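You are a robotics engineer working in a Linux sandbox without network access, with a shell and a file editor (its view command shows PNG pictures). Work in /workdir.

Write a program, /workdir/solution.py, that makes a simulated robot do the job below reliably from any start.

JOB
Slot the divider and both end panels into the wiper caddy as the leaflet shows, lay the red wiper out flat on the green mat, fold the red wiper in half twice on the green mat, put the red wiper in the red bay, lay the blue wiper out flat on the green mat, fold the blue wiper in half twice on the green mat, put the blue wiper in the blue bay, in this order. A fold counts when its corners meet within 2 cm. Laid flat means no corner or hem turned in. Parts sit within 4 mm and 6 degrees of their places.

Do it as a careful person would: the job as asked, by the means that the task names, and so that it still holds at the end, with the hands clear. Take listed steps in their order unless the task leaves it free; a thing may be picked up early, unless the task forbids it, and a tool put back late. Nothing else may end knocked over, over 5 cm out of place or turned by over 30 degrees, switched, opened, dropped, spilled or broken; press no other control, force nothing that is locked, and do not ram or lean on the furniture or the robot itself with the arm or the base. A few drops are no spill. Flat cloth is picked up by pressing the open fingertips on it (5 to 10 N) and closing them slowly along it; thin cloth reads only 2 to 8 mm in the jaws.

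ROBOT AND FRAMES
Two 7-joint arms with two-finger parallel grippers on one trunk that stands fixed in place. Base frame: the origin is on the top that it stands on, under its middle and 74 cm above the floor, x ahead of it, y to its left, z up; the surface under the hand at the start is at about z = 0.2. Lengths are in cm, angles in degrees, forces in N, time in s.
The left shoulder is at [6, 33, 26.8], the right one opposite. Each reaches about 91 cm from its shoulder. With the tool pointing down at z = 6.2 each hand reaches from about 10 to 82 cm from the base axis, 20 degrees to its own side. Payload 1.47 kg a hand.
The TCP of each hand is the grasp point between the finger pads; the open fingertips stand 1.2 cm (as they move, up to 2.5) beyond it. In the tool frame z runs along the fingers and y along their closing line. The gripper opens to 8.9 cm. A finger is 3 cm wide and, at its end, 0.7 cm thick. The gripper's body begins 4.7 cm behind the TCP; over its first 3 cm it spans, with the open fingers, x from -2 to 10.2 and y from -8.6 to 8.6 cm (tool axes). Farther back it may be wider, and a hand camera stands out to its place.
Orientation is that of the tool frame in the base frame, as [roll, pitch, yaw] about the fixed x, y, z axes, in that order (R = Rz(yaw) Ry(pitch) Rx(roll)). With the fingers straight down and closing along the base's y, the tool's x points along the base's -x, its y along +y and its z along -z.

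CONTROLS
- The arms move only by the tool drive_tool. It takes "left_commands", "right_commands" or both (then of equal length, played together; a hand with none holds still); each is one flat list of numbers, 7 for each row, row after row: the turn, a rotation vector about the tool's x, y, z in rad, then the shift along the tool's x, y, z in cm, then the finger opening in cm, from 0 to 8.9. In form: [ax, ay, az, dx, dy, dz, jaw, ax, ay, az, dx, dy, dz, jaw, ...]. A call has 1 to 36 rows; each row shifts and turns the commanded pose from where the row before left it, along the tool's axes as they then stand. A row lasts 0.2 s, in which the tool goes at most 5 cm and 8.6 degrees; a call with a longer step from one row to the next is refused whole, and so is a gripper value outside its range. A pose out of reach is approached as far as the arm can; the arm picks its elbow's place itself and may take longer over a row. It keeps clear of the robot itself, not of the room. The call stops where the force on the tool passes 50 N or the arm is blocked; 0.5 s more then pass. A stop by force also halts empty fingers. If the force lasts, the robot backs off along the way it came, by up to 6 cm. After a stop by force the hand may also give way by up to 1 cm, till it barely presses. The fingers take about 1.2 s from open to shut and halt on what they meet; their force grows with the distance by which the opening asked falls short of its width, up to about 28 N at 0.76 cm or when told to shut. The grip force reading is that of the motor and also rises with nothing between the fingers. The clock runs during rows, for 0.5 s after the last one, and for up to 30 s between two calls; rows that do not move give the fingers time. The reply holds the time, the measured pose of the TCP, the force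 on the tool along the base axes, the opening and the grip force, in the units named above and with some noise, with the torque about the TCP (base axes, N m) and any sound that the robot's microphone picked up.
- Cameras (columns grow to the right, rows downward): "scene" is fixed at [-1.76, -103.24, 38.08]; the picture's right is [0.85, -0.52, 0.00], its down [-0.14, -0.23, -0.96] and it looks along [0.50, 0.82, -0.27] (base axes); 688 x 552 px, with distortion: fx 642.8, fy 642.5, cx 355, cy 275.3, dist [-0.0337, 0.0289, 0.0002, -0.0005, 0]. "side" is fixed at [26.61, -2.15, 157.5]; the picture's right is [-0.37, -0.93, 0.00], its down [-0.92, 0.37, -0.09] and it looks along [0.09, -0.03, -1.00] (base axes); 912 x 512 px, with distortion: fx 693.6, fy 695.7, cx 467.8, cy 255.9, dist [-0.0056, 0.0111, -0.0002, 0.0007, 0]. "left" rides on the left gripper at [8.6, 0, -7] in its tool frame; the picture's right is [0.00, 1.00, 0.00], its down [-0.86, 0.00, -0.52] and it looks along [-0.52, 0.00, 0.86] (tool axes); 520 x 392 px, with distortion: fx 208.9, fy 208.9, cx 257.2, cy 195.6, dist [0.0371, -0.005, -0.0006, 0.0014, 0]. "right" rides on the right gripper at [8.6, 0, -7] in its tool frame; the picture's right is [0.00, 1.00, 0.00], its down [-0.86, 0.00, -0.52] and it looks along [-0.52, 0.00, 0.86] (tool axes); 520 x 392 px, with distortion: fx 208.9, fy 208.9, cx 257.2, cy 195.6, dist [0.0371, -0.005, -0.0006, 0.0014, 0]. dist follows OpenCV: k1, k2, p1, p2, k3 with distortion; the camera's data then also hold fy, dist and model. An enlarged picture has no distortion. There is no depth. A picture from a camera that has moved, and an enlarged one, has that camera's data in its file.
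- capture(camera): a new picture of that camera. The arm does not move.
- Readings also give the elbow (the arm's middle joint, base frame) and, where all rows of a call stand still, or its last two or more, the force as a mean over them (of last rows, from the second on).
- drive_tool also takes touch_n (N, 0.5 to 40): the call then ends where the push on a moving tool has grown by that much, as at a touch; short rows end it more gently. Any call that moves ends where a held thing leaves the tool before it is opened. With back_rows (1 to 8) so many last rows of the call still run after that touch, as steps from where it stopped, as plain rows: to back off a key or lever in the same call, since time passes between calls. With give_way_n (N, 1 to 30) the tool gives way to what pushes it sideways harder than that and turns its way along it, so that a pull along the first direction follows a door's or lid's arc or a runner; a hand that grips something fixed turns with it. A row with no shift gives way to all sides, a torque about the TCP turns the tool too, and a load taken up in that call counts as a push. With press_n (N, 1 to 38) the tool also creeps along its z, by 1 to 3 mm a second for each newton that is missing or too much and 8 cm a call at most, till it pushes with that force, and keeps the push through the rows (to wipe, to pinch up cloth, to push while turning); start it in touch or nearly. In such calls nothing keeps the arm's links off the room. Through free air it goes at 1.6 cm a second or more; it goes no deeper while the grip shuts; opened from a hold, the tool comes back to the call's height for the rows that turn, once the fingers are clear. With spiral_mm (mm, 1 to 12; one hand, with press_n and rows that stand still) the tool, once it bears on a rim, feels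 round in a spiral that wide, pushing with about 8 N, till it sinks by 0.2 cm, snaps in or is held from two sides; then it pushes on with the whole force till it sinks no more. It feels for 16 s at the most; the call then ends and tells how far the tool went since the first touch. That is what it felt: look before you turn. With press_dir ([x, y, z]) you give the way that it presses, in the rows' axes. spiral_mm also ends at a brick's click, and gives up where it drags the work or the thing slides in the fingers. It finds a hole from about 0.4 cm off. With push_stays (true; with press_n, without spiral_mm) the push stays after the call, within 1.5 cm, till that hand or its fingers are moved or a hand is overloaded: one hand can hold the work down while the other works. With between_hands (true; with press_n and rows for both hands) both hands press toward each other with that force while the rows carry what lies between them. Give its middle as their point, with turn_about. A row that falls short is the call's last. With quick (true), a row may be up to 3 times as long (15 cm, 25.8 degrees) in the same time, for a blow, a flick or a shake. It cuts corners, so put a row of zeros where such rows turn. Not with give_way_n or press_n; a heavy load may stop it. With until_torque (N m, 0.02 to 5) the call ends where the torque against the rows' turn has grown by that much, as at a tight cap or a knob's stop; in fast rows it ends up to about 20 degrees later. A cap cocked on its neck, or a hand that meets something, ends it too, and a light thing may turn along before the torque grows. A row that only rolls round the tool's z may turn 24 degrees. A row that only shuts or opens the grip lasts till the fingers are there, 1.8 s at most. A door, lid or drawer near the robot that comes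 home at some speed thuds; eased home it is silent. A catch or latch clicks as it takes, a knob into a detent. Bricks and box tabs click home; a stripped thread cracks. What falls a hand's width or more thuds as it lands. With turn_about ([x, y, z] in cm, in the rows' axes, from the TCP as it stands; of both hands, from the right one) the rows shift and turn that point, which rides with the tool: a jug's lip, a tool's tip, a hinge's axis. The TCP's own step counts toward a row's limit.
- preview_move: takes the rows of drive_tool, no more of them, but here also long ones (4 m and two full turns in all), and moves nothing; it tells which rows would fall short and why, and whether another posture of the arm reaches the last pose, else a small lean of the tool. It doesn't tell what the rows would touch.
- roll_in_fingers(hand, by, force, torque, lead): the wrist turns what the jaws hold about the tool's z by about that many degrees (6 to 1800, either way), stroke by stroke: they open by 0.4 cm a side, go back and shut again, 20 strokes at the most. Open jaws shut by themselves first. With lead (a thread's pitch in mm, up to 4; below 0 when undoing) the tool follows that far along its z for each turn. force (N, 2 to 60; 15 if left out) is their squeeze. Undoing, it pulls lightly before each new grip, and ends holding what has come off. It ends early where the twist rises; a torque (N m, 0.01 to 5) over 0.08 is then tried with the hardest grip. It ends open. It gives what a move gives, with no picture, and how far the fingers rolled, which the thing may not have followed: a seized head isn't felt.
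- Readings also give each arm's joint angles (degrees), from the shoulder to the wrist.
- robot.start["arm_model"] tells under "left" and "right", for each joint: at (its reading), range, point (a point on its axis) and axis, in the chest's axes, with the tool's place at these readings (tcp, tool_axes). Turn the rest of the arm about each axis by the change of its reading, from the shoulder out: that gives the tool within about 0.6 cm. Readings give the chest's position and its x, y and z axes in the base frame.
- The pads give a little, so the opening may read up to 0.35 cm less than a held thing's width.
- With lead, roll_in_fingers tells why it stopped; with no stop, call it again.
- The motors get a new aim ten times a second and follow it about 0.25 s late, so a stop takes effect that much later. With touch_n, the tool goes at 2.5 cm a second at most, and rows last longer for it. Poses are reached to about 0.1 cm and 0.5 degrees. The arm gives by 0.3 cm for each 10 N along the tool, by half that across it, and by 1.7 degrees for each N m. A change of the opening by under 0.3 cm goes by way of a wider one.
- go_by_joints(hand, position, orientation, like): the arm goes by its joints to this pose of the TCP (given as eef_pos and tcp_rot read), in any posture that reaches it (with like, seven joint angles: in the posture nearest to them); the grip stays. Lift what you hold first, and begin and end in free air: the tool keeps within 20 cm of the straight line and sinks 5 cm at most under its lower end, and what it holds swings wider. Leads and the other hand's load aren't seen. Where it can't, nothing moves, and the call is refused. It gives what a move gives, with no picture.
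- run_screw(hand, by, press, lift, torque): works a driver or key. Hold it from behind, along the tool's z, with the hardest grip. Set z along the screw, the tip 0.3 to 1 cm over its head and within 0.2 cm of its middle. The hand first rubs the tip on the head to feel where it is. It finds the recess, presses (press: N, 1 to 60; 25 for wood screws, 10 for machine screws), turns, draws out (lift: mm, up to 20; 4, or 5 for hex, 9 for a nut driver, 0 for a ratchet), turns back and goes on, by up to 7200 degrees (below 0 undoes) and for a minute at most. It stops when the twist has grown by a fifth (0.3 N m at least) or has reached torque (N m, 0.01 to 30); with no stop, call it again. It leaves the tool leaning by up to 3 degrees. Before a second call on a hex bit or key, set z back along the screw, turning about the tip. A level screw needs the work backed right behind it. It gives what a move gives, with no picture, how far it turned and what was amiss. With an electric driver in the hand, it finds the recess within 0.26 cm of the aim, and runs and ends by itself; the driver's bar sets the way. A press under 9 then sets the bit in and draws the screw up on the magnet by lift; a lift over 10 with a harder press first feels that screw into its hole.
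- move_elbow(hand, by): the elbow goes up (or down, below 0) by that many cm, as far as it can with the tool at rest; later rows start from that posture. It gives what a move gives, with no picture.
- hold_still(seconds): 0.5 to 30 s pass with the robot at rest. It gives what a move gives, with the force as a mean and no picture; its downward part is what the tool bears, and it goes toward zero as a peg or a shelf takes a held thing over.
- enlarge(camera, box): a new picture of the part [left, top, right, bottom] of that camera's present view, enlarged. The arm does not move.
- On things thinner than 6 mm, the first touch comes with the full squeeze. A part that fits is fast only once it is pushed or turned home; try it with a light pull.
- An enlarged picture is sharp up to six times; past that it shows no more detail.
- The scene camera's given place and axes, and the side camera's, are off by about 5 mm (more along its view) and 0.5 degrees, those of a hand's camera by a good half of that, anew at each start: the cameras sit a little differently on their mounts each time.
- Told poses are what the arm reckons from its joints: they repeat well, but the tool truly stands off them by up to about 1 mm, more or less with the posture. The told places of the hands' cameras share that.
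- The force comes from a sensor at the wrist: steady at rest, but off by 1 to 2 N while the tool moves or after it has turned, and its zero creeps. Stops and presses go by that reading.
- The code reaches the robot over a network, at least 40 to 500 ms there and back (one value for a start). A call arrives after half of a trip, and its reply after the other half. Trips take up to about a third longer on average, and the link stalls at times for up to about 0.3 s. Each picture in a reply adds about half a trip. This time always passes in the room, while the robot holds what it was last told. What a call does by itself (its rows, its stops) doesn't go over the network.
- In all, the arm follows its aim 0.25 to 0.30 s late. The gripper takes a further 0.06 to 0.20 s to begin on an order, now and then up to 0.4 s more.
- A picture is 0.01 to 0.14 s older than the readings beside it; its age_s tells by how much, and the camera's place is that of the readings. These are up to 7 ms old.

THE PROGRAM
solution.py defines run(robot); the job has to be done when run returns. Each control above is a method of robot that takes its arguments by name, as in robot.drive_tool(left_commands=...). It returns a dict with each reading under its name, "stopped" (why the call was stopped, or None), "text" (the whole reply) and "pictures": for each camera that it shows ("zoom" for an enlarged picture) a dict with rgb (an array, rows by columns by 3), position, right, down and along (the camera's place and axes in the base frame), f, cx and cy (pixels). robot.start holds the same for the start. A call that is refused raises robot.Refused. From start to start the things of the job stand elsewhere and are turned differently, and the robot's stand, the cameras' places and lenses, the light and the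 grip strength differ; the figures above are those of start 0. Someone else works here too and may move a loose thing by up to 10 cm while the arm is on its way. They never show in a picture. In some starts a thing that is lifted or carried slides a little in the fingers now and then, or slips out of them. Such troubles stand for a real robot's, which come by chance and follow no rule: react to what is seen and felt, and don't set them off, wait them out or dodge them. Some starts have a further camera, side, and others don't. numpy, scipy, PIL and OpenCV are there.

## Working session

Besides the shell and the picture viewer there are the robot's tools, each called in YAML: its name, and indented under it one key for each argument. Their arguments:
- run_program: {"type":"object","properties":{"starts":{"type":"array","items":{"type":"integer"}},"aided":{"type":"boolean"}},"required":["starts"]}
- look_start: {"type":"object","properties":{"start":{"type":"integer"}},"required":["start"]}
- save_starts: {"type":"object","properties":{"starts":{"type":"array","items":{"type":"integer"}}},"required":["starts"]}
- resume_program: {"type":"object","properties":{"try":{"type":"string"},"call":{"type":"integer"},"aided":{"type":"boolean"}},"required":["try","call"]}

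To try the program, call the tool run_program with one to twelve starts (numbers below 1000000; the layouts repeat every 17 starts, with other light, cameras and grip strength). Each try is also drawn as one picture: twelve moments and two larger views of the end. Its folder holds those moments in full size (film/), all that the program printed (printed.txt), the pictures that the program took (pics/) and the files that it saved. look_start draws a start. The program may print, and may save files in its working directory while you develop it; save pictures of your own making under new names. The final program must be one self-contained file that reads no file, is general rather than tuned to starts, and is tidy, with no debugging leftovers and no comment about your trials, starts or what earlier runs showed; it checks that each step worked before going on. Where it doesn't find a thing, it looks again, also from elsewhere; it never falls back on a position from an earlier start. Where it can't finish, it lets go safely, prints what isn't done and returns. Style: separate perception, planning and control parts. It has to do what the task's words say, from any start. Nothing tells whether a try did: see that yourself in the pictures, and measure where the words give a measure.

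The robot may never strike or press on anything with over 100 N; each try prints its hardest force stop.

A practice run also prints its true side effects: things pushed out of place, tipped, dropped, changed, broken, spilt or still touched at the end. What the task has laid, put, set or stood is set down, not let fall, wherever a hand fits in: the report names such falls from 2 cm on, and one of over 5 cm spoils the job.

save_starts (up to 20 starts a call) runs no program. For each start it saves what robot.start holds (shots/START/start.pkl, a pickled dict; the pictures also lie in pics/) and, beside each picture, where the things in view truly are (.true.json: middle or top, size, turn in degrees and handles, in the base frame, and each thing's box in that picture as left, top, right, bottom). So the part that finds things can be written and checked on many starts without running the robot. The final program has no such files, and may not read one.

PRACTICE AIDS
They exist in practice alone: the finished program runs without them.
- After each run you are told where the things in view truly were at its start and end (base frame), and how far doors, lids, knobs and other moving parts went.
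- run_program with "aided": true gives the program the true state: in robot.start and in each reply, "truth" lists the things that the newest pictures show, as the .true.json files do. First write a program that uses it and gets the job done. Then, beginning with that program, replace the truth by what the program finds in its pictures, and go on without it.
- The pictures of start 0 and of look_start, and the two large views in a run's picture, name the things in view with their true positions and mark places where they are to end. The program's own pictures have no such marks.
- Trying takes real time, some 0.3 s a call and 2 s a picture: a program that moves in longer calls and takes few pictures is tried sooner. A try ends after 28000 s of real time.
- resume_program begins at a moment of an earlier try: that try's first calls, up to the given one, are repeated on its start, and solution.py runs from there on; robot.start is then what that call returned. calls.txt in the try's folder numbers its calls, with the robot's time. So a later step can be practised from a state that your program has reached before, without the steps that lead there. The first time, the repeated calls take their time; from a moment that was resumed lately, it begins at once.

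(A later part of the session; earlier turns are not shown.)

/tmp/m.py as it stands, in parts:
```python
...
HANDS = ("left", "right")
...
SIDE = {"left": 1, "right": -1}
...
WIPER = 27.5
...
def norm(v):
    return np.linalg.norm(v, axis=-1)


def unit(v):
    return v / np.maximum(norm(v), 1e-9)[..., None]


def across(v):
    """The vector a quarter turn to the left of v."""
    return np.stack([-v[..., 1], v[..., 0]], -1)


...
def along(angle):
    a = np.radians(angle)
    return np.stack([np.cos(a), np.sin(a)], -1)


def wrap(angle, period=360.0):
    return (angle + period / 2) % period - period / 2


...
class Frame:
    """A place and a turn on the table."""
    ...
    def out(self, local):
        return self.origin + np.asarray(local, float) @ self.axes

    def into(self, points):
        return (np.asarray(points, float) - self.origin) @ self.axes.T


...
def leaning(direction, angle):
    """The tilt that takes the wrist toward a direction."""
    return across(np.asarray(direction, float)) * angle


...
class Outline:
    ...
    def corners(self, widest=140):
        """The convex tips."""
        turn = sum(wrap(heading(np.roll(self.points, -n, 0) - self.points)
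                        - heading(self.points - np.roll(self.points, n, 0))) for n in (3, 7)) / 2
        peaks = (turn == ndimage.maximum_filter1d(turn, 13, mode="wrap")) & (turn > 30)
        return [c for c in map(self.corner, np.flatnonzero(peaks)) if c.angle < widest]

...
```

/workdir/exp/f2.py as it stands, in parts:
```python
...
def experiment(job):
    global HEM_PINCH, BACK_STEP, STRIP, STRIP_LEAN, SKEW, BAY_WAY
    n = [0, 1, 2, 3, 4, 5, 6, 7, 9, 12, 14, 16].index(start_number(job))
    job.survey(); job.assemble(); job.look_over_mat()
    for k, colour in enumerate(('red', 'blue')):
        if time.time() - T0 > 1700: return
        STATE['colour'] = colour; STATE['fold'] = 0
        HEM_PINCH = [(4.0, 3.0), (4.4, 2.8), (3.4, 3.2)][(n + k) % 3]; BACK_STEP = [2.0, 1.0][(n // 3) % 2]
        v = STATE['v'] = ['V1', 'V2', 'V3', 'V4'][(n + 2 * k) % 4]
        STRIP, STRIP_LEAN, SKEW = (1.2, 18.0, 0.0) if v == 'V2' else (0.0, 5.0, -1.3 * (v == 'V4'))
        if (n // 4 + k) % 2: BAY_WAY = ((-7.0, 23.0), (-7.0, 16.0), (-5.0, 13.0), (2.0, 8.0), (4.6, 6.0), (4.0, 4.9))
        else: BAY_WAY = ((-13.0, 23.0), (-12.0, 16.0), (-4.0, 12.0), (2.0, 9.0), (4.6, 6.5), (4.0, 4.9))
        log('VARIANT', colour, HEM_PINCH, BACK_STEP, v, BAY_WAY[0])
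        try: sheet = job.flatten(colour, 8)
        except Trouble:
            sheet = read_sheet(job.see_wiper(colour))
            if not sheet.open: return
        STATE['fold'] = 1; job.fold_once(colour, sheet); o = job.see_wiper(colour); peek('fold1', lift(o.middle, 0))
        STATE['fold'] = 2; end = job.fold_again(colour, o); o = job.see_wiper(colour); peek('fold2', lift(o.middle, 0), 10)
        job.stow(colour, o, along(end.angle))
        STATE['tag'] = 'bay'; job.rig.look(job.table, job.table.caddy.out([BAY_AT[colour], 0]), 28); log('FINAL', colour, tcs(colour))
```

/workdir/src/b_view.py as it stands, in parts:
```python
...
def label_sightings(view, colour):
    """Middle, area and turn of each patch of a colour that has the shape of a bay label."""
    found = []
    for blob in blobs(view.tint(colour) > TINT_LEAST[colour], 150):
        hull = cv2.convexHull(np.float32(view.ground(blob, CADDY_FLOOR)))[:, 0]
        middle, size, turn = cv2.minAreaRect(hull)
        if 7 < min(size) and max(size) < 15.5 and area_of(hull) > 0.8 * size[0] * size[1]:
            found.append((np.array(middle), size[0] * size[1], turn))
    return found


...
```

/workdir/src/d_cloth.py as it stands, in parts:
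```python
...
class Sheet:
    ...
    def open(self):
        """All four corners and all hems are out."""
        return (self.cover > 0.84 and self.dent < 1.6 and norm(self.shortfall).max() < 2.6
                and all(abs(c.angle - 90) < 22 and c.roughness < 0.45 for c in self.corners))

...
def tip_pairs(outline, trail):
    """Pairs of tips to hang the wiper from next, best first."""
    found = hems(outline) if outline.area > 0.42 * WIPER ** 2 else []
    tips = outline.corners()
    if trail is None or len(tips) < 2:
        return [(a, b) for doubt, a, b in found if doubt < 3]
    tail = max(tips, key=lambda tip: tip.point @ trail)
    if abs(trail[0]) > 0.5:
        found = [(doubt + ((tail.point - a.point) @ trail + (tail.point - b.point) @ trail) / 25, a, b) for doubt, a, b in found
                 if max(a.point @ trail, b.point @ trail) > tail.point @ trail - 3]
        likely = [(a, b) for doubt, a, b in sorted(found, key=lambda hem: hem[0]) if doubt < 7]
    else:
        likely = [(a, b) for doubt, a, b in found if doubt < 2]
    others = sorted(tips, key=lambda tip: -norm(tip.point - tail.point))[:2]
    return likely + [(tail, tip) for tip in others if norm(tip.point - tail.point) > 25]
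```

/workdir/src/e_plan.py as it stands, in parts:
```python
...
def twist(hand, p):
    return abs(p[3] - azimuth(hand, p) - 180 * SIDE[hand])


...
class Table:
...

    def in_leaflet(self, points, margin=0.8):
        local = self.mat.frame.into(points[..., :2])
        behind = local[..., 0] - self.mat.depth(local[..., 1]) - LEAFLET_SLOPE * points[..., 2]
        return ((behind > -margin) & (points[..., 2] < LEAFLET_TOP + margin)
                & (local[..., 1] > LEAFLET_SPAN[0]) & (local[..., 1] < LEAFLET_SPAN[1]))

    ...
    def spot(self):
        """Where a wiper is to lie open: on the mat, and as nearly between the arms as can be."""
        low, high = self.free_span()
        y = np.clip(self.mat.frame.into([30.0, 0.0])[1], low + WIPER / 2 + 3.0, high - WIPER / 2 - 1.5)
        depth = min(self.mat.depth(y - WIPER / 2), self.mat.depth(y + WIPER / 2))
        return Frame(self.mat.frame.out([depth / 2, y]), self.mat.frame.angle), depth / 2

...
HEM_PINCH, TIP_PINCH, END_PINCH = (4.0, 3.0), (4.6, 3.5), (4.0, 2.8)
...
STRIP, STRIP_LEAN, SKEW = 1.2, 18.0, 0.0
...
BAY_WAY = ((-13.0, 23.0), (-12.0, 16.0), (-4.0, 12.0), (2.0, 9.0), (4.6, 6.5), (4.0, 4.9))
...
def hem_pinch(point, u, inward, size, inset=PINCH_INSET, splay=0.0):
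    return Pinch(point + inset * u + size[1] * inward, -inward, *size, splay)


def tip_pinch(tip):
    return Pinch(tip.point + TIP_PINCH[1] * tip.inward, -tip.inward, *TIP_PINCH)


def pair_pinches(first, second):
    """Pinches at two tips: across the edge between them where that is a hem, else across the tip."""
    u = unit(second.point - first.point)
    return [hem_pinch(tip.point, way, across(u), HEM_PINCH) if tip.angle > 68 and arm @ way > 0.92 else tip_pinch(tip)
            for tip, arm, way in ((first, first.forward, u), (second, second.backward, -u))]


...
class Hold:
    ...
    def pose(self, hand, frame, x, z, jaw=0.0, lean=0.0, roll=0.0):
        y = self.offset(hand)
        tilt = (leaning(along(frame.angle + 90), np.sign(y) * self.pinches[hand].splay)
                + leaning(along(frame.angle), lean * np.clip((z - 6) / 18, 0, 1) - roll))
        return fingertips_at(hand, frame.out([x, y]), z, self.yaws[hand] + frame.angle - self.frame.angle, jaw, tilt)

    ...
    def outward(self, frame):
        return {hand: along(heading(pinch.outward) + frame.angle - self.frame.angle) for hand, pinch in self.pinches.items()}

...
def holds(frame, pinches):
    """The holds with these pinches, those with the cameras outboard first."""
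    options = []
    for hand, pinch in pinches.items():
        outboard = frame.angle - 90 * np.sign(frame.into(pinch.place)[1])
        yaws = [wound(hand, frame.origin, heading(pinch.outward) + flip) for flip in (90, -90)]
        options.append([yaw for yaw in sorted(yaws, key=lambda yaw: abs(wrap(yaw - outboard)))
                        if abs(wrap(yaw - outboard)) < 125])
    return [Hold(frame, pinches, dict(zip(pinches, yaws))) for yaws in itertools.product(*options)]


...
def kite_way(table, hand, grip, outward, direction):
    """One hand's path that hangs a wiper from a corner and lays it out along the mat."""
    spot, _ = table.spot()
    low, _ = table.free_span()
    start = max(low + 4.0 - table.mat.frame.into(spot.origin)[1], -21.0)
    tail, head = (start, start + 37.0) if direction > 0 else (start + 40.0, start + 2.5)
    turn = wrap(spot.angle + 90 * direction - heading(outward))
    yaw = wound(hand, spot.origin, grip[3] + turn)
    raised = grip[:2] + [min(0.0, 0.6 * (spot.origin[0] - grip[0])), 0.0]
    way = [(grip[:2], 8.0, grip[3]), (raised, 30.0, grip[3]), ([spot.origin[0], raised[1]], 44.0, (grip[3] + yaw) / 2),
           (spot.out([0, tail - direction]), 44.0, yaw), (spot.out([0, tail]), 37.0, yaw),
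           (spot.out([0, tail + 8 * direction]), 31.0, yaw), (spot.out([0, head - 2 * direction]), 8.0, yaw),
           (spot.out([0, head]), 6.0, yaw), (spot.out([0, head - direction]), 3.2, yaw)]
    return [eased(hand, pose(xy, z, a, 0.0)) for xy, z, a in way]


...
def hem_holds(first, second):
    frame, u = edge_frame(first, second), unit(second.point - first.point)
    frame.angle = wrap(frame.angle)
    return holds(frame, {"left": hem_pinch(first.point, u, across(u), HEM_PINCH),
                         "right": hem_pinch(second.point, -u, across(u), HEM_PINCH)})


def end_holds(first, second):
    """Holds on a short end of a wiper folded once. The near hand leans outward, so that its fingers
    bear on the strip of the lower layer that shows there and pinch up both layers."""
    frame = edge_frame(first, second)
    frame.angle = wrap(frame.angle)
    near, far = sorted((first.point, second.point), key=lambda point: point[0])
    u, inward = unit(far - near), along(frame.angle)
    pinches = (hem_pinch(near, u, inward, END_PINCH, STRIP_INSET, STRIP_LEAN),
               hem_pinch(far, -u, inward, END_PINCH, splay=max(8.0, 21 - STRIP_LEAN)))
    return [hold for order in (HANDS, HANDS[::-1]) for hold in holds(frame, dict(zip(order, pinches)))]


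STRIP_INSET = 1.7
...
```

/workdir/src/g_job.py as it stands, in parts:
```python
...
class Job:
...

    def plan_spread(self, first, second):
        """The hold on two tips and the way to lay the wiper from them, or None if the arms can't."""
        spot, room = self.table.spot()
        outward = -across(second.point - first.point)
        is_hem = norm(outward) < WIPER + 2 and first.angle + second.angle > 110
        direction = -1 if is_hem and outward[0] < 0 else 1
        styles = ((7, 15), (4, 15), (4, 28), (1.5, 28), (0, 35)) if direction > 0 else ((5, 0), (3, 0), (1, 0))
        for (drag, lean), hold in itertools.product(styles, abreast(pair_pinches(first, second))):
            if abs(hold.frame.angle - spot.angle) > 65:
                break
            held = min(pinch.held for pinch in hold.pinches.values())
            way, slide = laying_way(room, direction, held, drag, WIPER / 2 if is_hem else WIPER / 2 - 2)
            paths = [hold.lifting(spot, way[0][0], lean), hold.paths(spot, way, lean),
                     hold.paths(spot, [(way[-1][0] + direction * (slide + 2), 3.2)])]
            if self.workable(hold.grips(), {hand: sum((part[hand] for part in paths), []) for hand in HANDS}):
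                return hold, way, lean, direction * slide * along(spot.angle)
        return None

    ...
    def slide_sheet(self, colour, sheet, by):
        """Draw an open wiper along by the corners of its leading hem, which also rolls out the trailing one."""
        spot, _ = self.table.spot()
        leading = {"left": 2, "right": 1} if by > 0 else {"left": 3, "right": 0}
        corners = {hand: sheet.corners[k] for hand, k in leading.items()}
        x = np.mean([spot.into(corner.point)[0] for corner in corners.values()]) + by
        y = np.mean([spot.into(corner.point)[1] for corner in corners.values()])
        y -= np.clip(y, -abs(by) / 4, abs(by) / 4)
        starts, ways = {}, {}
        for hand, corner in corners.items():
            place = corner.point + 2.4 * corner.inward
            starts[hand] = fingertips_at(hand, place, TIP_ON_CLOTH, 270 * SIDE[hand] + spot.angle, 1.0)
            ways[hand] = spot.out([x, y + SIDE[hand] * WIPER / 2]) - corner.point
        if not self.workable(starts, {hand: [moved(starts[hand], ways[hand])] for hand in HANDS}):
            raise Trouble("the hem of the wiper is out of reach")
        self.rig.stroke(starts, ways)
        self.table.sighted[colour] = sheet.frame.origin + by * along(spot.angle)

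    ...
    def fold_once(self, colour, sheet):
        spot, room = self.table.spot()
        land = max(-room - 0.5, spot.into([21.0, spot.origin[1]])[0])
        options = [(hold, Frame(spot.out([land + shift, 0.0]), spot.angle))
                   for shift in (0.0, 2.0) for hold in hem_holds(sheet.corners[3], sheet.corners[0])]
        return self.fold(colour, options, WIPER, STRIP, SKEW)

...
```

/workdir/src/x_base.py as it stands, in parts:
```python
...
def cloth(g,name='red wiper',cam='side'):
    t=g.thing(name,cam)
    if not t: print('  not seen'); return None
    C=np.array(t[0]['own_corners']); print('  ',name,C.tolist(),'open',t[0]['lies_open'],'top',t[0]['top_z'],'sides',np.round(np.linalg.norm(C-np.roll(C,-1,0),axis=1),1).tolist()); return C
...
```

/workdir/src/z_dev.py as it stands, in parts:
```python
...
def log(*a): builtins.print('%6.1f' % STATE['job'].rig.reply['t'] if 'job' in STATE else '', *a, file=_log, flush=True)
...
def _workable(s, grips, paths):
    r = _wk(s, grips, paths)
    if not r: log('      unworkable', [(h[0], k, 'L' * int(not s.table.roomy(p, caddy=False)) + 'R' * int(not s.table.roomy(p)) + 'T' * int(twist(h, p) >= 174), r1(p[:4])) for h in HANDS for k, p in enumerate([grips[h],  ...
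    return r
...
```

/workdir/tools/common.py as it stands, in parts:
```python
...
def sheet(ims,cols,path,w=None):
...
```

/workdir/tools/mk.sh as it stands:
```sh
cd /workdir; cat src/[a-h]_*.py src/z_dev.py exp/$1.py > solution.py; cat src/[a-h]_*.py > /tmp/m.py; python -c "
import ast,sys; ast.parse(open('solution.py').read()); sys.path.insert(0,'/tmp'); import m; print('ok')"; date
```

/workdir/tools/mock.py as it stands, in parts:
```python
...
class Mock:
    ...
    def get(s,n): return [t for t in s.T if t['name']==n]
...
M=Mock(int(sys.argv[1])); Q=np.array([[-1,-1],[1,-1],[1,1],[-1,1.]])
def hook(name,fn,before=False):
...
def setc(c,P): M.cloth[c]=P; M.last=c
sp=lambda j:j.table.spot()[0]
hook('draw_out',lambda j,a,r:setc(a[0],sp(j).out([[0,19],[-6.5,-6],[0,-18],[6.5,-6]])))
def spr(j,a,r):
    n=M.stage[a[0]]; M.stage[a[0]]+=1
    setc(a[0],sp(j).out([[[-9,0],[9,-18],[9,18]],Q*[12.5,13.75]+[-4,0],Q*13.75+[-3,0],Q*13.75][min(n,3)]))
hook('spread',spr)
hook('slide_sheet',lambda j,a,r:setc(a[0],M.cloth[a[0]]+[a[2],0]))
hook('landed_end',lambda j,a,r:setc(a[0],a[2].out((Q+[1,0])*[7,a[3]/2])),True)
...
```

```bash
cd /workdir && python - <<'E'
p='src/e_plan.py'; s=open(p).read()
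s=s.replace('''        options.append([yaw for yaw in sorted(yaws, key=lambda yaw: abs(wrap(yaw - outboard)))
                        if abs(wrap(yaw - outboard)) < 125])
''','''        options.append(sorted(yaws, key=lambda yaw: max(100, abs(wrap(yaw - outboard))) + twist(hand, pose(frame.origin, 0, yaw, 0)) / 9))
''')
s=s.replace('''def pair_pinches(first, second):
    """Pinches at two tips: across the edge between them where that is a hem, else across the tip."""
    u = unit(second.point - first.point)
    return [hem_pinch(tip.point, way, across(u), HEM_PINCH) if tip.angle > 68 and arm @ way > 0.92 else tip_pinch(tip)
            for tip, arm, way in ((first, first.forward, u), (second, second.backward, -u))]''','''def pair_pinches(first, second, is_hem):
    """Pinches at two tips: across the hem between them at a square corner, else across the tip."""
    u = unit(second.point - first.point)
    return [hem_pinch(tip.point, way, across(u), HEM_PINCH) if is_hem and tip.angle > 68 and arm @ way > 0.92
            else tip_pinch(tip) for tip, arm, way in ((first, first.forward, u), (second, second.backward, -u))]''')
s=s.replace('''    return holds(frame, {"left": hem_pinch(first.point, u, across(u), HEM_PINCH),
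                         "right": hem_pinch(second.point, -u, across(u), HEM_PINCH)})''','''    return holds(frame, {"left": hem_pinch(first.point, u, across(u), HEM_PINCH),
                         "right": hem_pinch(second.point, -u, across(u), HEM_PINCH)})[:3]''')
s=s.replace("for hold in holds(frame, dict(zip(order, pinches)))]","for hold in holds(frame, dict(zip(order, pinches)))[:1]]")
open(p,'w').write(s)
p='src/d_cloth.py'; s=open(p).read()
s=s.replace("[(a, b) for doubt, a, b in","[(a, b, True) for doubt, a, b in").replace("[(tail, tip) for tip in others","[(tail, tip, False) for tip in others")
s=s.replace('"""Pairs of tips to hang the wiper from next, best first."""','"""Pairs of tips to hang the wiper from next, as (first, second, whether a hem joins them), best first."""')
open(p,'w').write(s)
p='src/g_job.py'; s=open(p).read()
s=s.replace("def plan_spread(self, first, second):","def plan_spread(self, first, second, is_hem):")
s=s.replace('''        outward = -across(second.point - first.point)
        is_hem = norm(outward) < WIPER + 2 and first.angle + second.angle > 110
        direction = -1 if is_hem and outward[0] < 0 else 1
''','''        direction = -1 if is_hem and second.point[1] < first.point[1] else 1
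''').replace("pair_pinches(first, second))","pair_pinches(first, second, is_hem))").replace("WIPER / 2 if is_hem else WIPER / 2 - 2)","WIPER / 2 if is_hem else WIPER / 2 - 3)")
s=s.replace("270 * SIDE[hand] + spot.angle, 1.0)","270 * SIDE[hand] + spot.angle, 0.4,\n                                         leaning(along(spot.angle), -6.0 * (by > 0)))")
open(p,'w').write(s)
E
sh tools/mk.sh f2 && for i in 0 1 2 7; do python tools/mock.py $i | cut -c1-200 | grep -E "unwork|plan_sp|look_over|TROUBLE|Error|FINAL|end;" | uniq | head -30; done
```

```text
ok
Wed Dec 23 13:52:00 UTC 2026
  29.4   look_over_mat [21.5, 13.5] -0.0 room 14.7 spot [36.2, -1.7] [('end panel', 0.74, [41.1, -18.8]), ('end panel', 0.68, [24.3, -4.5]), ('divider', 0.62, [24.1, -22.0]), ('divider', 0.39, [22.9, 
 130.2   look_over_mat [21.5, 13.5] 0.0 room 14.7 spot [36.2, -1.8] []
 163.6   plan_spread [36.3, 17.5] [36.3, -19.7] off ? ? ang 29 57 lean 15 land -20.8 end 1.2 w [4.6, 4.6] yaws [180.6, -180.6]
 201.4       unworkable [('l', 2, 'T', [33.2, 4.3, 18.0, -65.1]), ('l', 3, 'T', [36.2, 8.5, 30.0, -85.3])]
 201.4   plan_spread [27.1, -1.9] [45.2, -19.9] off ? ? ang 91 46 lean 0 land 13.5 end -10.2 w [4.0, 4.6] yaws [135.1, -157.1]
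 256.6       unworkable [('r', 0, 'LR', [47.5, -13.6, 2.9, -270.0])]
 256.6       unworkable [('r', 0, 'LR', [47.5, -13.6, 2.9, -90.0])]
 256.6       unworkable [('r', 0, 'LR', [47.5, -13.6, 2.9, -270.0])]
 256.6       unworkable [('r', 0, 'LR', [47.5, -13.6, 2.9, -90.0])]
 256.6       unworkable [('r', 0, 'LR', [47.5, -13.6, 2.9, -270.0])]
 256.6       unworkable [('r', 0, 'LR', [47.5, -13.6, 2.9, -90.0])]
 256.6       unworkable [('r', 0, 'LR', [47.5, -13.6, 2.9, -270.0])]
 256.6       unworkable [('r', 0, 'LR', [47.5, -13.6, 2.9, -90.0])]
 256.6       unworkable [('r', 0, 'LR', [47.5, -13.6, 2.9, -270.0])]
 256.6       unworkable [('r', 0, 'LR', [47.5, -13.6, 2.9, -90.0])]
 256.6       unworkable [('r', 0, 'LR', [47.5, -13.6, 2.9, -270.0])]
 256.6       unworkable [('r', 0, 'LR', [47.5, -13.6, 2.9, -90.0])]
 256.6       unworkable [('r', 0, 'LR', [47.5, -13.6, 2.9, -270.0])]
 256.6       unworkable [('r', 0, 'LR', [47.5, -13.6, 2.9, -90.0])]
 256.6       unworkable [('r', 0, 'LR', [47.5, -13.6, 2.9, -270.0])]
 256.6       unworkable [('r', 0, 'LR', [47.5, -13.6, 2.9, -90.0])]
 256.6       unworkable [('r', 0, 'LR', [47.5, -13.6, 2.9, -270.0])]
 256.6       unworkable [('r', 0, 'LR', [47.5, -13.6, 2.9, -90.0])]
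 256.6       unworkable [('r', 0, 'LR', [47.5, -13.6, 2.9, -270.0])]
 256.6       unworkable [('r', 0, 'LR', [47.5, -13.6, 2.9, -90.0])]
 256.6   plan_spread [50.5, -15.4] [50.5, 12.1] off ? ? ang 90 90 NONE
 256.6   plan_spread [25.4, -15.5] [50.5, -15.4] off ? ? ang 90 90 NONE
 256.6   plan_spread [50.5, 12.1] [25.4, 12.1] off ? ? ang 90 90 NONE
 256.6       unworkable [('l', 0, 'LR', [48.0, 9.6, 2.9, 134.7])]
 256.6       unworkable [('l', 0, 'LRT', [48.0, 9.6, 2.9, -45.3]), ('l', 1, 'T', [48.0, 9.6, 7.0, -45.3])]
  38.4   look_over_mat [21.5, 48.5] 0.0 room 14.6 spot [36.1, 20.1] [('end panel', 0.71, [24.6, 17.2]), ('end panel', 0.69, [39.6, 21.9]), ('divider', 0.57, [33.7, 17.4])]
 130.6   look_over_mat [21.5, 48.5] 0.0 room 14.6 spot [36.1, 20.0] []
 167.0       unworkable [('r', 0, 'R', [36.1, 5.3, 2.9, -180.5]), ('r', 10, 'R', [37.3, 5.0, 3.2, -180.5])]
 167.0       unworkable [('r', 0, 'R', [36.1, 5.3, 2.9, -0.5]), ('r', 10, 'R', [37.3, 5.0, 3.2, -0.5])]
 167.0       unworkable [('l', 0, 'T', [36.1, 35.5, 2.9, -0.7]), ('l', 1, 'T', [36.1, 35.5, 7.0, -0.7])]
 167.0       unworkable [('r', 0, 'R', [36.1, 5.3, 2.9, -180.5]), ('r', 10, 'R', [37.3, 5.0, 3.2, -180.5])]
 167.0       unworkable [('r', 0, 'R', [36.1, 5.3, 2.9, -0.5]), ('r', 10, 'R', [37.3, 5.0, 3.2, -0.5])]
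 167.0       unworkable [('l', 0, 'T', [36.1, 35.5, 2.9, -0.7]), ('l', 1, 'T', [36.1, 35.5, 7.0, -0.7])]
 167.0       unworkable [('r', 0, 'R', [36.1, 5.3, 2.9, -180.5]), ('r', 10, 'R', [37.3, 5.0, 3.2, -180.5])]
 167.0       unworkable [('r', 0, 'R', [36.1, 5.3, 2.9, -0.5]), ('r', 10, 'R', [37.3, 5.0, 3.2, -0.5])]
 167.0       unworkable [('l', 0, 'T', [36.1, 35.5, 2.9, -0.7]), ('l', 1, 'T', [36.1, 35.5, 7.0, -0.7])]
 167.0       unworkable [('r', 0, 'R', [36.1, 5.3, 2.9, -180.5]), ('r', 10, 'R', [37.3, 5.0, 3.2, -180.5])]
 167.0       unworkable [('r', 0, 'R', [36.1, 5.3, 2.9, -0.5]), ('r', 10, 'R', [37.3, 5.0, 3.2, -0.5])]
 167.0       unworkable [('l', 0, 'T', [36.1, 35.5, 2.9, -0.7]), ('l', 1, 'T', [36.1, 35.5, 7.0, -0.7])]
 167.0       unworkable [('r', 0, 'R', [36.1, 5.3, 2.9, -180.5]), ('r', 10, 'R', [37.3, 5.0, 3.2, -180.5])]
 167.0       unworkable [('r', 0, 'R', [36.1, 5.3, 2.9, -0.5]), ('r', 10, 'R', [37.3, 5.0, 3.2, -0.5])]
 167.0       unworkable [('l', 0, 'T', [36.1, 35.5, 2.9, -0.7]), ('l', 1, 'T', [36.2, 35.5, 7.0, -0.7])]
 167.0   plan_spread [36.1, 39.0] [36.1, 1.8] off ? ? ang 31 55 NONE
 167.0   plan_spread [36.1, 39.0] [29.6, 13.9] off ? ? ang 31 137 lean 15 land -20.8 end 1.2 w [4.6, 4.6] yaws [179.3, -263.0]
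 204.6       unworkable [('r', 2, 'T', [33.0, 13.9, 18.0, 65.4]), ('r', 3, 'T', [36.1, 9.8, 30.0, 85.9])]
 204.6   plan_spread [45.1, 38.0] [27.1, 19.9] off ? ? ang 46 91 lean 0 land 13.4 end -10.3 w [4.6, 4.4] yaws [157.2, -135.0]
 261.4       unworkable [('l', 0, 'LR', [47.8, 32.0, 2.9, 270.0])]
 261.4       unworkable [('l', 0, 'LR', [47.8, 32.0, 2.9, 90.0])]
 261.4       unworkable [('l', 0, 'LR', [47.8, 32.0, 2.9, 270.0])]
 261.4       unworkable [('l', 0, 'LR', [47.8, 32.0, 2.9, 90.0])]
 261.4       unworkable [('l', 0, 'LR', [47.8, 32.0, 2.9, 270.0])]
 261.4       unworkable [('l', 0, 'LR', [47.8, 32.0, 2.9, 90.0])]
 261.4       unworkable [('l', 0, 'LR', [47.8, 32.0, 2.9, 270.0])]
 261.4       unworkable [('l', 0, 'LR', [47.8, 32.0, 2.9, 90.0])]
 261.4       unworkable [('l', 0, 'LR', [47.8, 32.0, 2.9, 270.0])]
  38.0   look_over_mat [21.5, 38.5] -0.0 room 14.9 spot [36.4, 10.1] [('end panel', 0.73, [42.8, 12.1]), ('end panel', 0.61, [22.2, 10.5]), ('divider', 0.54, [32.9, 14.1]), ('divider', 0.46, [22.9, 0.
 142.0   look_over_mat [21.5, 38.5] -0.0 room 15.0 spot [36.5, 10.0] []
 177.6       unworkable [('r', 0, 'R', [36.4, -4.7, 2.9, -179.9]), ('r', 10, 'R', [37.6, -5.0, 3.2, -179.9])]
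 177.6       unworkable [('r', 0, 'R', [36.4, -4.7, 2.9, 0.1]), ('r', 10, 'R', [37.6, -5.0, 3.2, 0.1])]
 177.6       unworkable [('r', 0, 'R', [36.4, -4.7, 2.9, -179.9]), ('r', 10, 'R', [37.6, -5.0, 3.2, -179.9])]
 177.6       unworkable [('r', 0, 'R', [36.4, -4.7, 2.9, 0.1]), ('r', 10, 'R', [37.6, -5.0, 3.2, 0.1])]
 177.6       unworkable [('r', 0, 'R', [36.4, -4.7, 2.9, -179.9]), ('r', 10, 'R', [37.6, -5.0, 3.2, -179.9])]
 177.6       unworkable [('r', 0, 'R', [36.4, -4.7, 2.9, 0.1]), ('r', 10, 'R', [37.6, -5.0, 3.2, 0.1])]
 177.6       unworkable [('r', 0, 'R', [36.4, -4.7, 2.9, -179.9]), ('r', 10, 'R', [37.6, -5.0, 3.2, -179.9])]
 177.6       unworkable [('r', 0, 'R', [36.4, -4.7, 2.9, 0.1]), ('r', 10, 'R', [37.6, -5.0, 3.2, 0.1])]
 177.6       unworkable [('r', 0, 'R', [36.4, -4.7, 2.9, -179.9]), ('r', 10, 'R', [37.6, -5.0, 3.2, -179.9])]
 177.6       unworkable [('r', 0, 'R', [36.4, -4.7, 2.9, 0.1]), ('r', 10, 'R', [37.6, -5.0, 3.2, 0.1])]
 177.6       unworkable [('r', 0, 'R', [36.4, -4.7, 2.9, -179.9]), ('r', 10, 'R', [37.6, -5.0, 3.2, -179.9])]
 177.6       unworkable [('r', 0, 'R', [36.4, -4.7, 2.9, 0.1]), ('r', 10, 'R', [37.6, -5.0, 3.2, 0.1])]
 177.6       unworkable [('r', 0, 'R', [36.4, -4.7, 2.9, -179.9]), ('r', 10, 'R', [37.6, -5.0, 3.2, -179.9])]
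 177.6       unworkable [('r', 0, 'R', [36.4, -4.7, 2.9, 0.1]), ('r', 10, 'R', [37.6, -5.0, 3.2, 0.1])]
 177.6       unworkable [('r', 0, 'R', [36.4, -4.7, 2.9, -179.9]), ('r', 10, 'R', [37.6, -5.0, 3.2, -179.9])]
 177.6       unworkable [('r', 0, 'R', [36.4, -4.7, 2.9, 0.1]), ('r', 10, 'R', [37.6, -5.0, 3.2, 0.1])]
 177.6       unworkable [('r', 0, 'R', [36.4, -4.7, 2.9, -179.9]), ('r', 10, 'R', [37.6, -5.0, 3.2, -179.9])]
 177.6       unworkable [('r', 0, 'R', [36.4, -4.7, 2.9, 0.1]), ('r', 10, 'R', [37.6, -5.0, 3.2, 0.1])]
 177.6       unworkable [('r', 0, 'R', [36.4, -4.7, 2.9, -179.9]), ('r', 10, 'R', [37.6, -5.0, 3.2, -179.9])]
 177.6       unworkable [('r', 0, 'R', [36.4, -4.7, 2.9, 0.1]), ('r', 10, 'R', [37.6, -5.0, 3.2, 0.1])]
 177.6   plan_spread [36.4, 28.9] [36.4, -8.2] off ? ? ang 31 56 NONE
 177.6   plan_spread [36.4, 28.9] [29.9, 3.9] off ? ? ang 31 137 lean 15 land -20.8 end 1.2 w [4.6, 4.6] yaws [180.3, -263.0]
 215.6       unworkable [('r', 2, 'T', [33.5, 3.7, 18.0, 64.9]), ('r', 3, 'T', [36.5, -0.3, 30.0, 84.8])]
 215.6   plan_spread [45.4, 28.0] [27.4, 9.9] off ? ? ang 46 91 lean 0 land 13.8 end -10.0 w [4.6, 3.4] yaws [157.2, -135.0]
 271.8   plan_spread [50.9, -3.8] [50.9, 23.7] off ? ? ang 90 90 lean 15 land -20.8 end 5.0 w [3.4, 3.4] yaws [270.0, -270.0]
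 326.2       unworkable [('r', 0, 'R', [25.9, -2.0, 2.9, -269.9])]
 434.0 FINAL red unseen
 474.0       unworkable [('r', 0, 'R', [36.4, -4.6, 2.9, -180.0]), ('r', 10, 'R', [37.6, -5.1, 3.2, -180.0])]
  37.2   look_over_mat [16.5, 3.5] -0.0 room 16.0 spot [32.5, -11.8] [('end panel', 0.74, [38.1, -22.3]), ('end panel', 0.73, [21.8, -24.5]), ('divider', 0.56, [27.6, -26.3]), ('end panel', 0.42, [18.
 131.0   look_over_mat [16.5, 3.3] -0.0 room 16.0 spot [32.5, -11.9] [('divider', 0.34, [17.6, -42.7])]
 164.0   plan_spread [32.5, 7.1] [32.5, -30.1] off ? ? ang 29 57 lean 15 land -20.8 end 1.2 w [4.6, 4.6] yaws [179.1, -179.1]
 198.6       unworkable [('l', 2, 'T', [29.4, -5.9, 18.0, -65.4]), ('l', 3, 'T', [32.5, -1.7, 30.0, -85.9])]
 198.6   plan_spread [23.4, -12.1] [41.5, -30.1] off ? ? ang 91 46 lean 0 land 14.8 end -8.9 w [4.4, 4.6] yaws [135.1, -157.2]
 253.4   plan_spread [46.8, -25.6] [46.8, 1.9] off ? ? ang 90 90 lean 15 land -20.8 end 5.0 w [4.4, 4.4] yaws [270.0, -270.0]
 344.0       unworkable [('r', 0, 'LR', [39.7, -2.3, 3.1, -180.5]), ('r', 10, 'LR', [39.6, -3.7, 3.6, -180.0])]
 344.0       unworkable [('l', 0, 'LR', [39.7, -2.3, 3.1, 179.5]), ('l', 10, 'LR', [39.6, -3.7, 3.6, 180.0])]
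 344.0       unworkable [('r', 0, 'LR', [39.5, -24.2, 3.1, -180.3]), ('r', 10, 'LR', [39.6, -11.7, 3.6, -180.0])]
 344.0       unworkable [('l', 0, 'LR', [39.5, -24.1, 3.1, 179.7]), ('l', 10, 'LR', [39.6, -11.7, 3.6, 180.0])]
 344.0   TROUBLE in fold_again the hands do not reach the end of the wiper
 344.0 end; real 5
```

```bash
cd /workdir && python - <<'E'
p='src/e_plan.py'; s=open(p).read()
s=s.replace("def in_leaflet(self, points, margin=0.8):","def in_leaflet(self, points, margin=0.3):")
s=s.replace('''    start = max(low + 4.0 - table.mat.frame.into(spot.origin)[1], -21.0)
    tail, head = (start, start + 37.0) if direction > 0 else (start + 40.0, start + 2.5)
''','''    wall = low - table.mat.frame.into(spot.origin)[1]
    tail, head = (wall + 3.0, wall + 39.0) if direction > 0 else (wall + 46.5, wall + 9.5)
''')
s=s.replace('''    pinches = (hem_pinch(near, u, inward, END_PINCH, STRIP_INSET, STRIP_LEAN),
               hem_pinch(far, -u, inward, END_PINCH, splay=max(8.0, 21 - STRIP_LEAN)))
    return [hold for order in (HANDS, HANDS[::-1]) for hold in holds(frame, dict(zip(order, pinches)))[:1]]''','''    found = []
    for splay, order in itertools.product((5.0, 12.0), (HANDS, HANDS[::-1])):
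        pinches = (hem_pinch(near, u, inward, END_PINCH, STRIP_INSET, STRIP_LEAN),
                   hem_pinch(far, -u, inward, END_PINCH, splay=splay))
        found += holds(frame, dict(zip(order, pinches)))[:1]
    return found''')
open(p,'w').write(s)
p='src/g_job.py'; s=open(p).read()
s=s.replace('''        land = max(-room - 0.5, spot.into([21.0, spot.origin[1]])[0])
        options = [(hold, Frame(spot.out([land + shift, 0.0]), spot.angle))
                   for shift in (0.0, 2.0) for hold''','''        options = [(hold, Frame(spot.out([shift - room, 0.0]), spot.angle))
                   for shift in (-2.5, -0.5, 1.5, 3.5) for hold''')
s=s.replace("hem_holds(sheet.corners[3], sheet.corners[0])]","hem_holds(sheet.corners[3], sheet.corners[0])[:1]]")
open(p,'w').write(s)
p='exp/f2.py'; s=open(p).read()
s=s.replace("STRIP, STRIP_LEAN, SKEW = (1.2, 18.0, 0.0) if v == 'V2' else (0.0, 5.0, -1.3 * (v == 'V4'))","STRIP, STRIP_LEAN, SKEW, STRIP_INSET = (1.2, 19.0, 0.0, 1.7) if v == 'V2' else (0.0, 14.0, -1.3 * (v == 'V4'), 2.3)").replace("SKEW, BAY_WAY\n","SKEW, BAY_WAY, STRIP_INSET\n")
open(p,'w').write(s)
p='tools/mock.py'; s=open(p).read()
s=s.replace("sp(j).out([[0,19],[-6.5,-6],[0,-18],[6.5,-6]])","j.table.mat.frame.out([[15,0],[8.5,-25],[15,-37],[21.5,-25]])").replace("Q*[12.5,13.75]+[-4,0],Q*13.75+[-3,0]","Q*[12.5,13.75]+[-4,0],Q*13.75+[-3,0]").replace("[min(n,3)]","[min(n,3) if n!=1 else 1]")
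s=s.replace("hook('slide_sheet',lambda j,a,r:setc(a[0],M.cloth[a[0]]+[a[2],0]))","hook('slide_sheet',lambda j,a,r:setc(a[0],M.cloth[a[0]]+[a[2],0]))")
open(p,'w').write(s)
p='src/z_dev.py'; s=open(p).read()
s=s.replace("if not r: log('      unworkable', [","if not r and STATE.get('verbose', 1): log('      unworkable', [")
open(p,'w').write(s)
E
sh tools/mk.sh f2 && for i in 0 1 2 7; do python tools/mock.py $i | cut -c1-160 | grep -E "unwork|plan_sp|slide|look_over|TROUBLE|Error|FINAL|end;" | uniq | head -14; done
```

```text
ok
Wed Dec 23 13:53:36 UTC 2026
  29.4   look_over_mat [21.5, 13.5] -0.0 room 14.7 spot [36.2, -1.7] [('end panel', 0.74, [41.1, -18.8]), ('end panel', 0.68, [24.3, -4.5]), ('divider', 0.62, [
 130.2   look_over_mat [21.5, 13.5] 0.0 room 14.7 spot [36.2, -1.8] []
 163.6   plan_spread [36.6, 13.7] [36.6, -23.5] off ? ? ang 29 57 lean 15 land -20.8 end 1.2 w [4.6, 4.6] yaws [180.6, -180.6]
 201.4       unworkable [('l', 2, 'T', [33.2, 4.3, 18.0, -65.1]), ('l', 3, 'T', [36.2, 8.5, 30.0, -85.3])]
 201.4   plan_spread [27.1, -1.9] [45.2, -19.9] off ? ? ang 91 46 lean 0 land 13.5 end -10.2 w [4.0, 4.6] yaws [135.1, -157.1]
 237.0 > slide_sheet red 5.81652204753766
 256.6   plan_spread [50.5, -15.4] [50.5, 12.1] off ? ? ang 90 90 lean 15 land -20.8 end 5.0 w [4.0, 4.0] yaws [270.0, -270.0]
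 293.6 > slide_sheet red 3.1043407796878264
 423.2 FINAL red unseen
 462.6   plan_spread [36.4, -23.7] [36.4, 13.5] off ? ? ang 58 30 lean 15 land -20.8 end 1.2 w [4.6, 4.6] yaws [179.3, -179.8]
 497.2       unworkable [('l', 2, 'T', [33.1, 4.3, 18.0, -65.4]), ('l', 3, 'T', [36.2, 8.5, 30.0, -85.9])]
 497.2   plan_spread [27.1, -1.9] [45.2, -19.9] off ? ? ang 89 46 lean 0 land 13.5 end -10.2 w [4.4, 4.6] yaws [135.0, -157.2]
 533.6 > slide_sheet blue 5.816237795917303
 553.2       unworkable [('r', 0, 'LR', [47.7, -13.7, 2.9, -270.0])]
  38.4   look_over_mat [21.5, 48.5] 0.0 room 14.6 spot [36.1, 20.1] [('end panel', 0.71, [24.6, 17.2]), ('end panel', 0.69, [39.6, 21.9]), ('divider', 0.57, [33
 130.6   look_over_mat [21.5, 48.5] 0.0 room 14.6 spot [36.1, 20.0] []
 164.8       unworkable [('r', 10, 'R', [37.3, 5.0, 3.2, -180.1]), ('r', 11, 'R', [43.1, 5.0, 3.2, -180.1])]
 164.8       unworkable [('r', 10, 'R', [37.3, 5.0, 3.2, -0.1]), ('r', 11, 'R', [43.1, 5.0, 3.2, -0.1])]
 164.8       unworkable [('l', 0, 'T', [36.5, 45.0, 2.9, 0.5]), ('l', 1, 'T', [36.5, 45.0, 7.0, 0.5])]
 164.8       unworkable [('r', 10, 'R', [37.3, 5.0, 3.2, -180.1]), ('r', 11, 'R', [43.1, 5.0, 3.2, -180.1])]
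 164.8       unworkable [('r', 10, 'R', [37.3, 5.0, 3.2, -0.1]), ('r', 11, 'R', [43.1, 5.0, 3.2, -0.1])]
 164.8       unworkable [('l', 0, 'T', [36.5, 45.0, 2.9, 0.5]), ('l', 1, 'T', [36.5, 45.0, 7.0, 0.5])]
 164.8       unworkable [('r', 10, 'R', [37.3, 5.0, 3.2, -180.1]), ('r', 11, 'R', [43.1, 5.0, 3.2, -180.1])]
 164.8       unworkable [('r', 10, 'R', [37.3, 5.0, 3.2, -0.1]), ('r', 11, 'R', [43.1, 5.0, 3.2, -0.1])]
 164.8       unworkable [('l', 0, 'T', [36.5, 45.0, 2.9, 0.5]), ('l', 1, 'T', [36.5, 45.0, 7.0, 0.5])]
 164.8       unworkable [('r', 10, 'R', [37.3, 5.0, 3.2, -180.1]), ('r', 11, 'R', [43.1, 5.0, 3.2, -180.1])]
 164.8       unworkable [('r', 10, 'R', [37.3, 5.0, 3.2, -0.1]), ('r', 11, 'R', [43.1, 5.0, 3.2, -0.1])]
 164.8       unworkable [('l', 0, 'T', [36.5, 45.0, 2.9, 0.5]), ('l', 1, 'T', [36.5, 45.0, 7.0, 0.5])]
  38.0   look_over_mat [21.5, 38.5] -0.0 room 14.9 spot [36.4, 10.1] [('end panel', 0.73, [42.8, 12.1]), ('end panel', 0.61, [22.2, 10.5]), ('divider', 0.54, [3
 142.0   look_over_mat [21.5, 38.5] -0.0 room 15.0 spot [36.5, 10.0] []
 175.6       unworkable [('r', 10, 'R', [37.6, -5.1, 3.2, -180.0]), ('r', 11, 'R', [43.4, -5.1, 3.2, -180.0])]
 175.6       unworkable [('r', 10, 'R', [37.6, -5.1, 3.2, -0.0]), ('r', 11, 'R', [43.4, -5.1, 3.2, -0.0])]
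 175.6       unworkable [('l', 0, 'T', [36.5, 35.0, 2.9, 0.4]), ('l', 1, 'T', [36.5, 35.0, 7.0, 0.4])]
 175.6       unworkable [('r', 10, 'R', [37.6, -5.1, 3.2, -180.0]), ('r', 11, 'R', [43.4, -5.1, 3.2, -180.0])]
 175.6       unworkable [('r', 10, 'R', [37.6, -5.1, 3.2, -0.0]), ('r', 11, 'R', [43.4, -5.1, 3.2, -0.0])]
 175.6       unworkable [('l', 0, 'T', [36.5, 35.0, 2.9, 0.4]), ('l', 1, 'T', [36.5, 35.0, 7.0, 0.4])]
 175.6       unworkable [('r', 10, 'R', [37.6, -5.1, 3.2, -180.0]), ('r', 11, 'R', [43.4, -5.1, 3.2, -180.0])]
 175.6       unworkable [('r', 10, 'R', [37.6, -5.1, 3.2, -0.0]), ('r', 11, 'R', [43.4, -5.1, 3.2, -0.0])]
 175.6       unworkable [('l', 0, 'T', [36.5, 35.0, 2.9, 0.4]), ('l', 1, 'T', [36.5, 35.0, 7.0, 0.4])]
 175.6       unworkable [('r', 10, 'R', [37.6, -5.1, 3.2, -180.0]), ('r', 11, 'R', [43.4, -5.1, 3.2, -180.0])]
 175.6       unworkable [('r', 10, 'R', [37.6, -5.1, 3.2, -0.0]), ('r', 11, 'R', [43.4, -5.1, 3.2, -0.0])]
 175.6       unworkable [('l', 0, 'T', [36.5, 35.0, 2.9, 0.4]), ('l', 1, 'T', [36.5, 35.0, 7.0, 0.4])]
  37.2   look_over_mat [16.5, 3.5] -0.0 room 16.0 spot [32.5, -11.8] [('end panel', 0.74, [38.1, -22.3]), ('end panel', 0.73, [21.8, -24.5]), ('divider', 0.56, 
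 131.0   look_over_mat [16.5, 3.3] -0.0 room 16.0 spot [32.5, -11.9] [('divider', 0.34, [17.6, -42.7])]
 164.0   plan_spread [31.4, 3.3] [31.4, -33.9] off ? ? ang 30 55 lean 15 land -20.8 end 1.2 w [4.6, 4.6] yaws [179.7, -180.2]
 199.4       unworkable [('l', 2, 'T', [29.4, -5.9, 18.0, -65.4]), ('l', 3, 'T', [32.5, -1.7, 30.0, -85.9])]
 199.4   plan_spread [23.4, -12.1] [41.5, -30.1] off ? ? ang 91 46 lean 0 land 14.8 end -8.9 w [4.4, 4.6] yaws [135.1, -157.2]
 235.8 > slide_sheet red 5.799366535036135
 255.8   plan_spread [46.8, -25.6] [46.8, 1.9] off ? ? ang 90 90 lean 15 land -20.8 end 5.0 w [4.4, 4.4] yaws [270.0, -270.0]
 293.6 > slide_sheet red 3.0981507534043247
 424.0 FINAL red unseen
 464.6   plan_spread [31.4, -33.9] [31.4, 3.4] off ? ? ang 57 30 lean 15 land -20.8 end 1.2 w [4.6, 4.6] yaws [180.4, -180.4]
 500.4       unworkable [('l', 2, 'T', [29.5, -5.8, 18.0, -64.9]), ('l', 3, 'T', [32.5, -1.6, 30.0, -84.8])]
 500.4   plan_spread [23.4, -12.0] [41.5, -30.1] off ? ? ang 89 46 lean 0 land 14.8 end -9.1 w [3.4, 4.6] yaws [135.0, -157.2]
 536.6 > slide_sheet blue 5.801145831346204
 556.6   plan_spread [46.8, -25.6] [46.8, 1.9] off ? ? ang 90 90 lean 15 land -20.8 end 5.0 w [3.4, 3.4] yaws [270.0, -270.0]
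```

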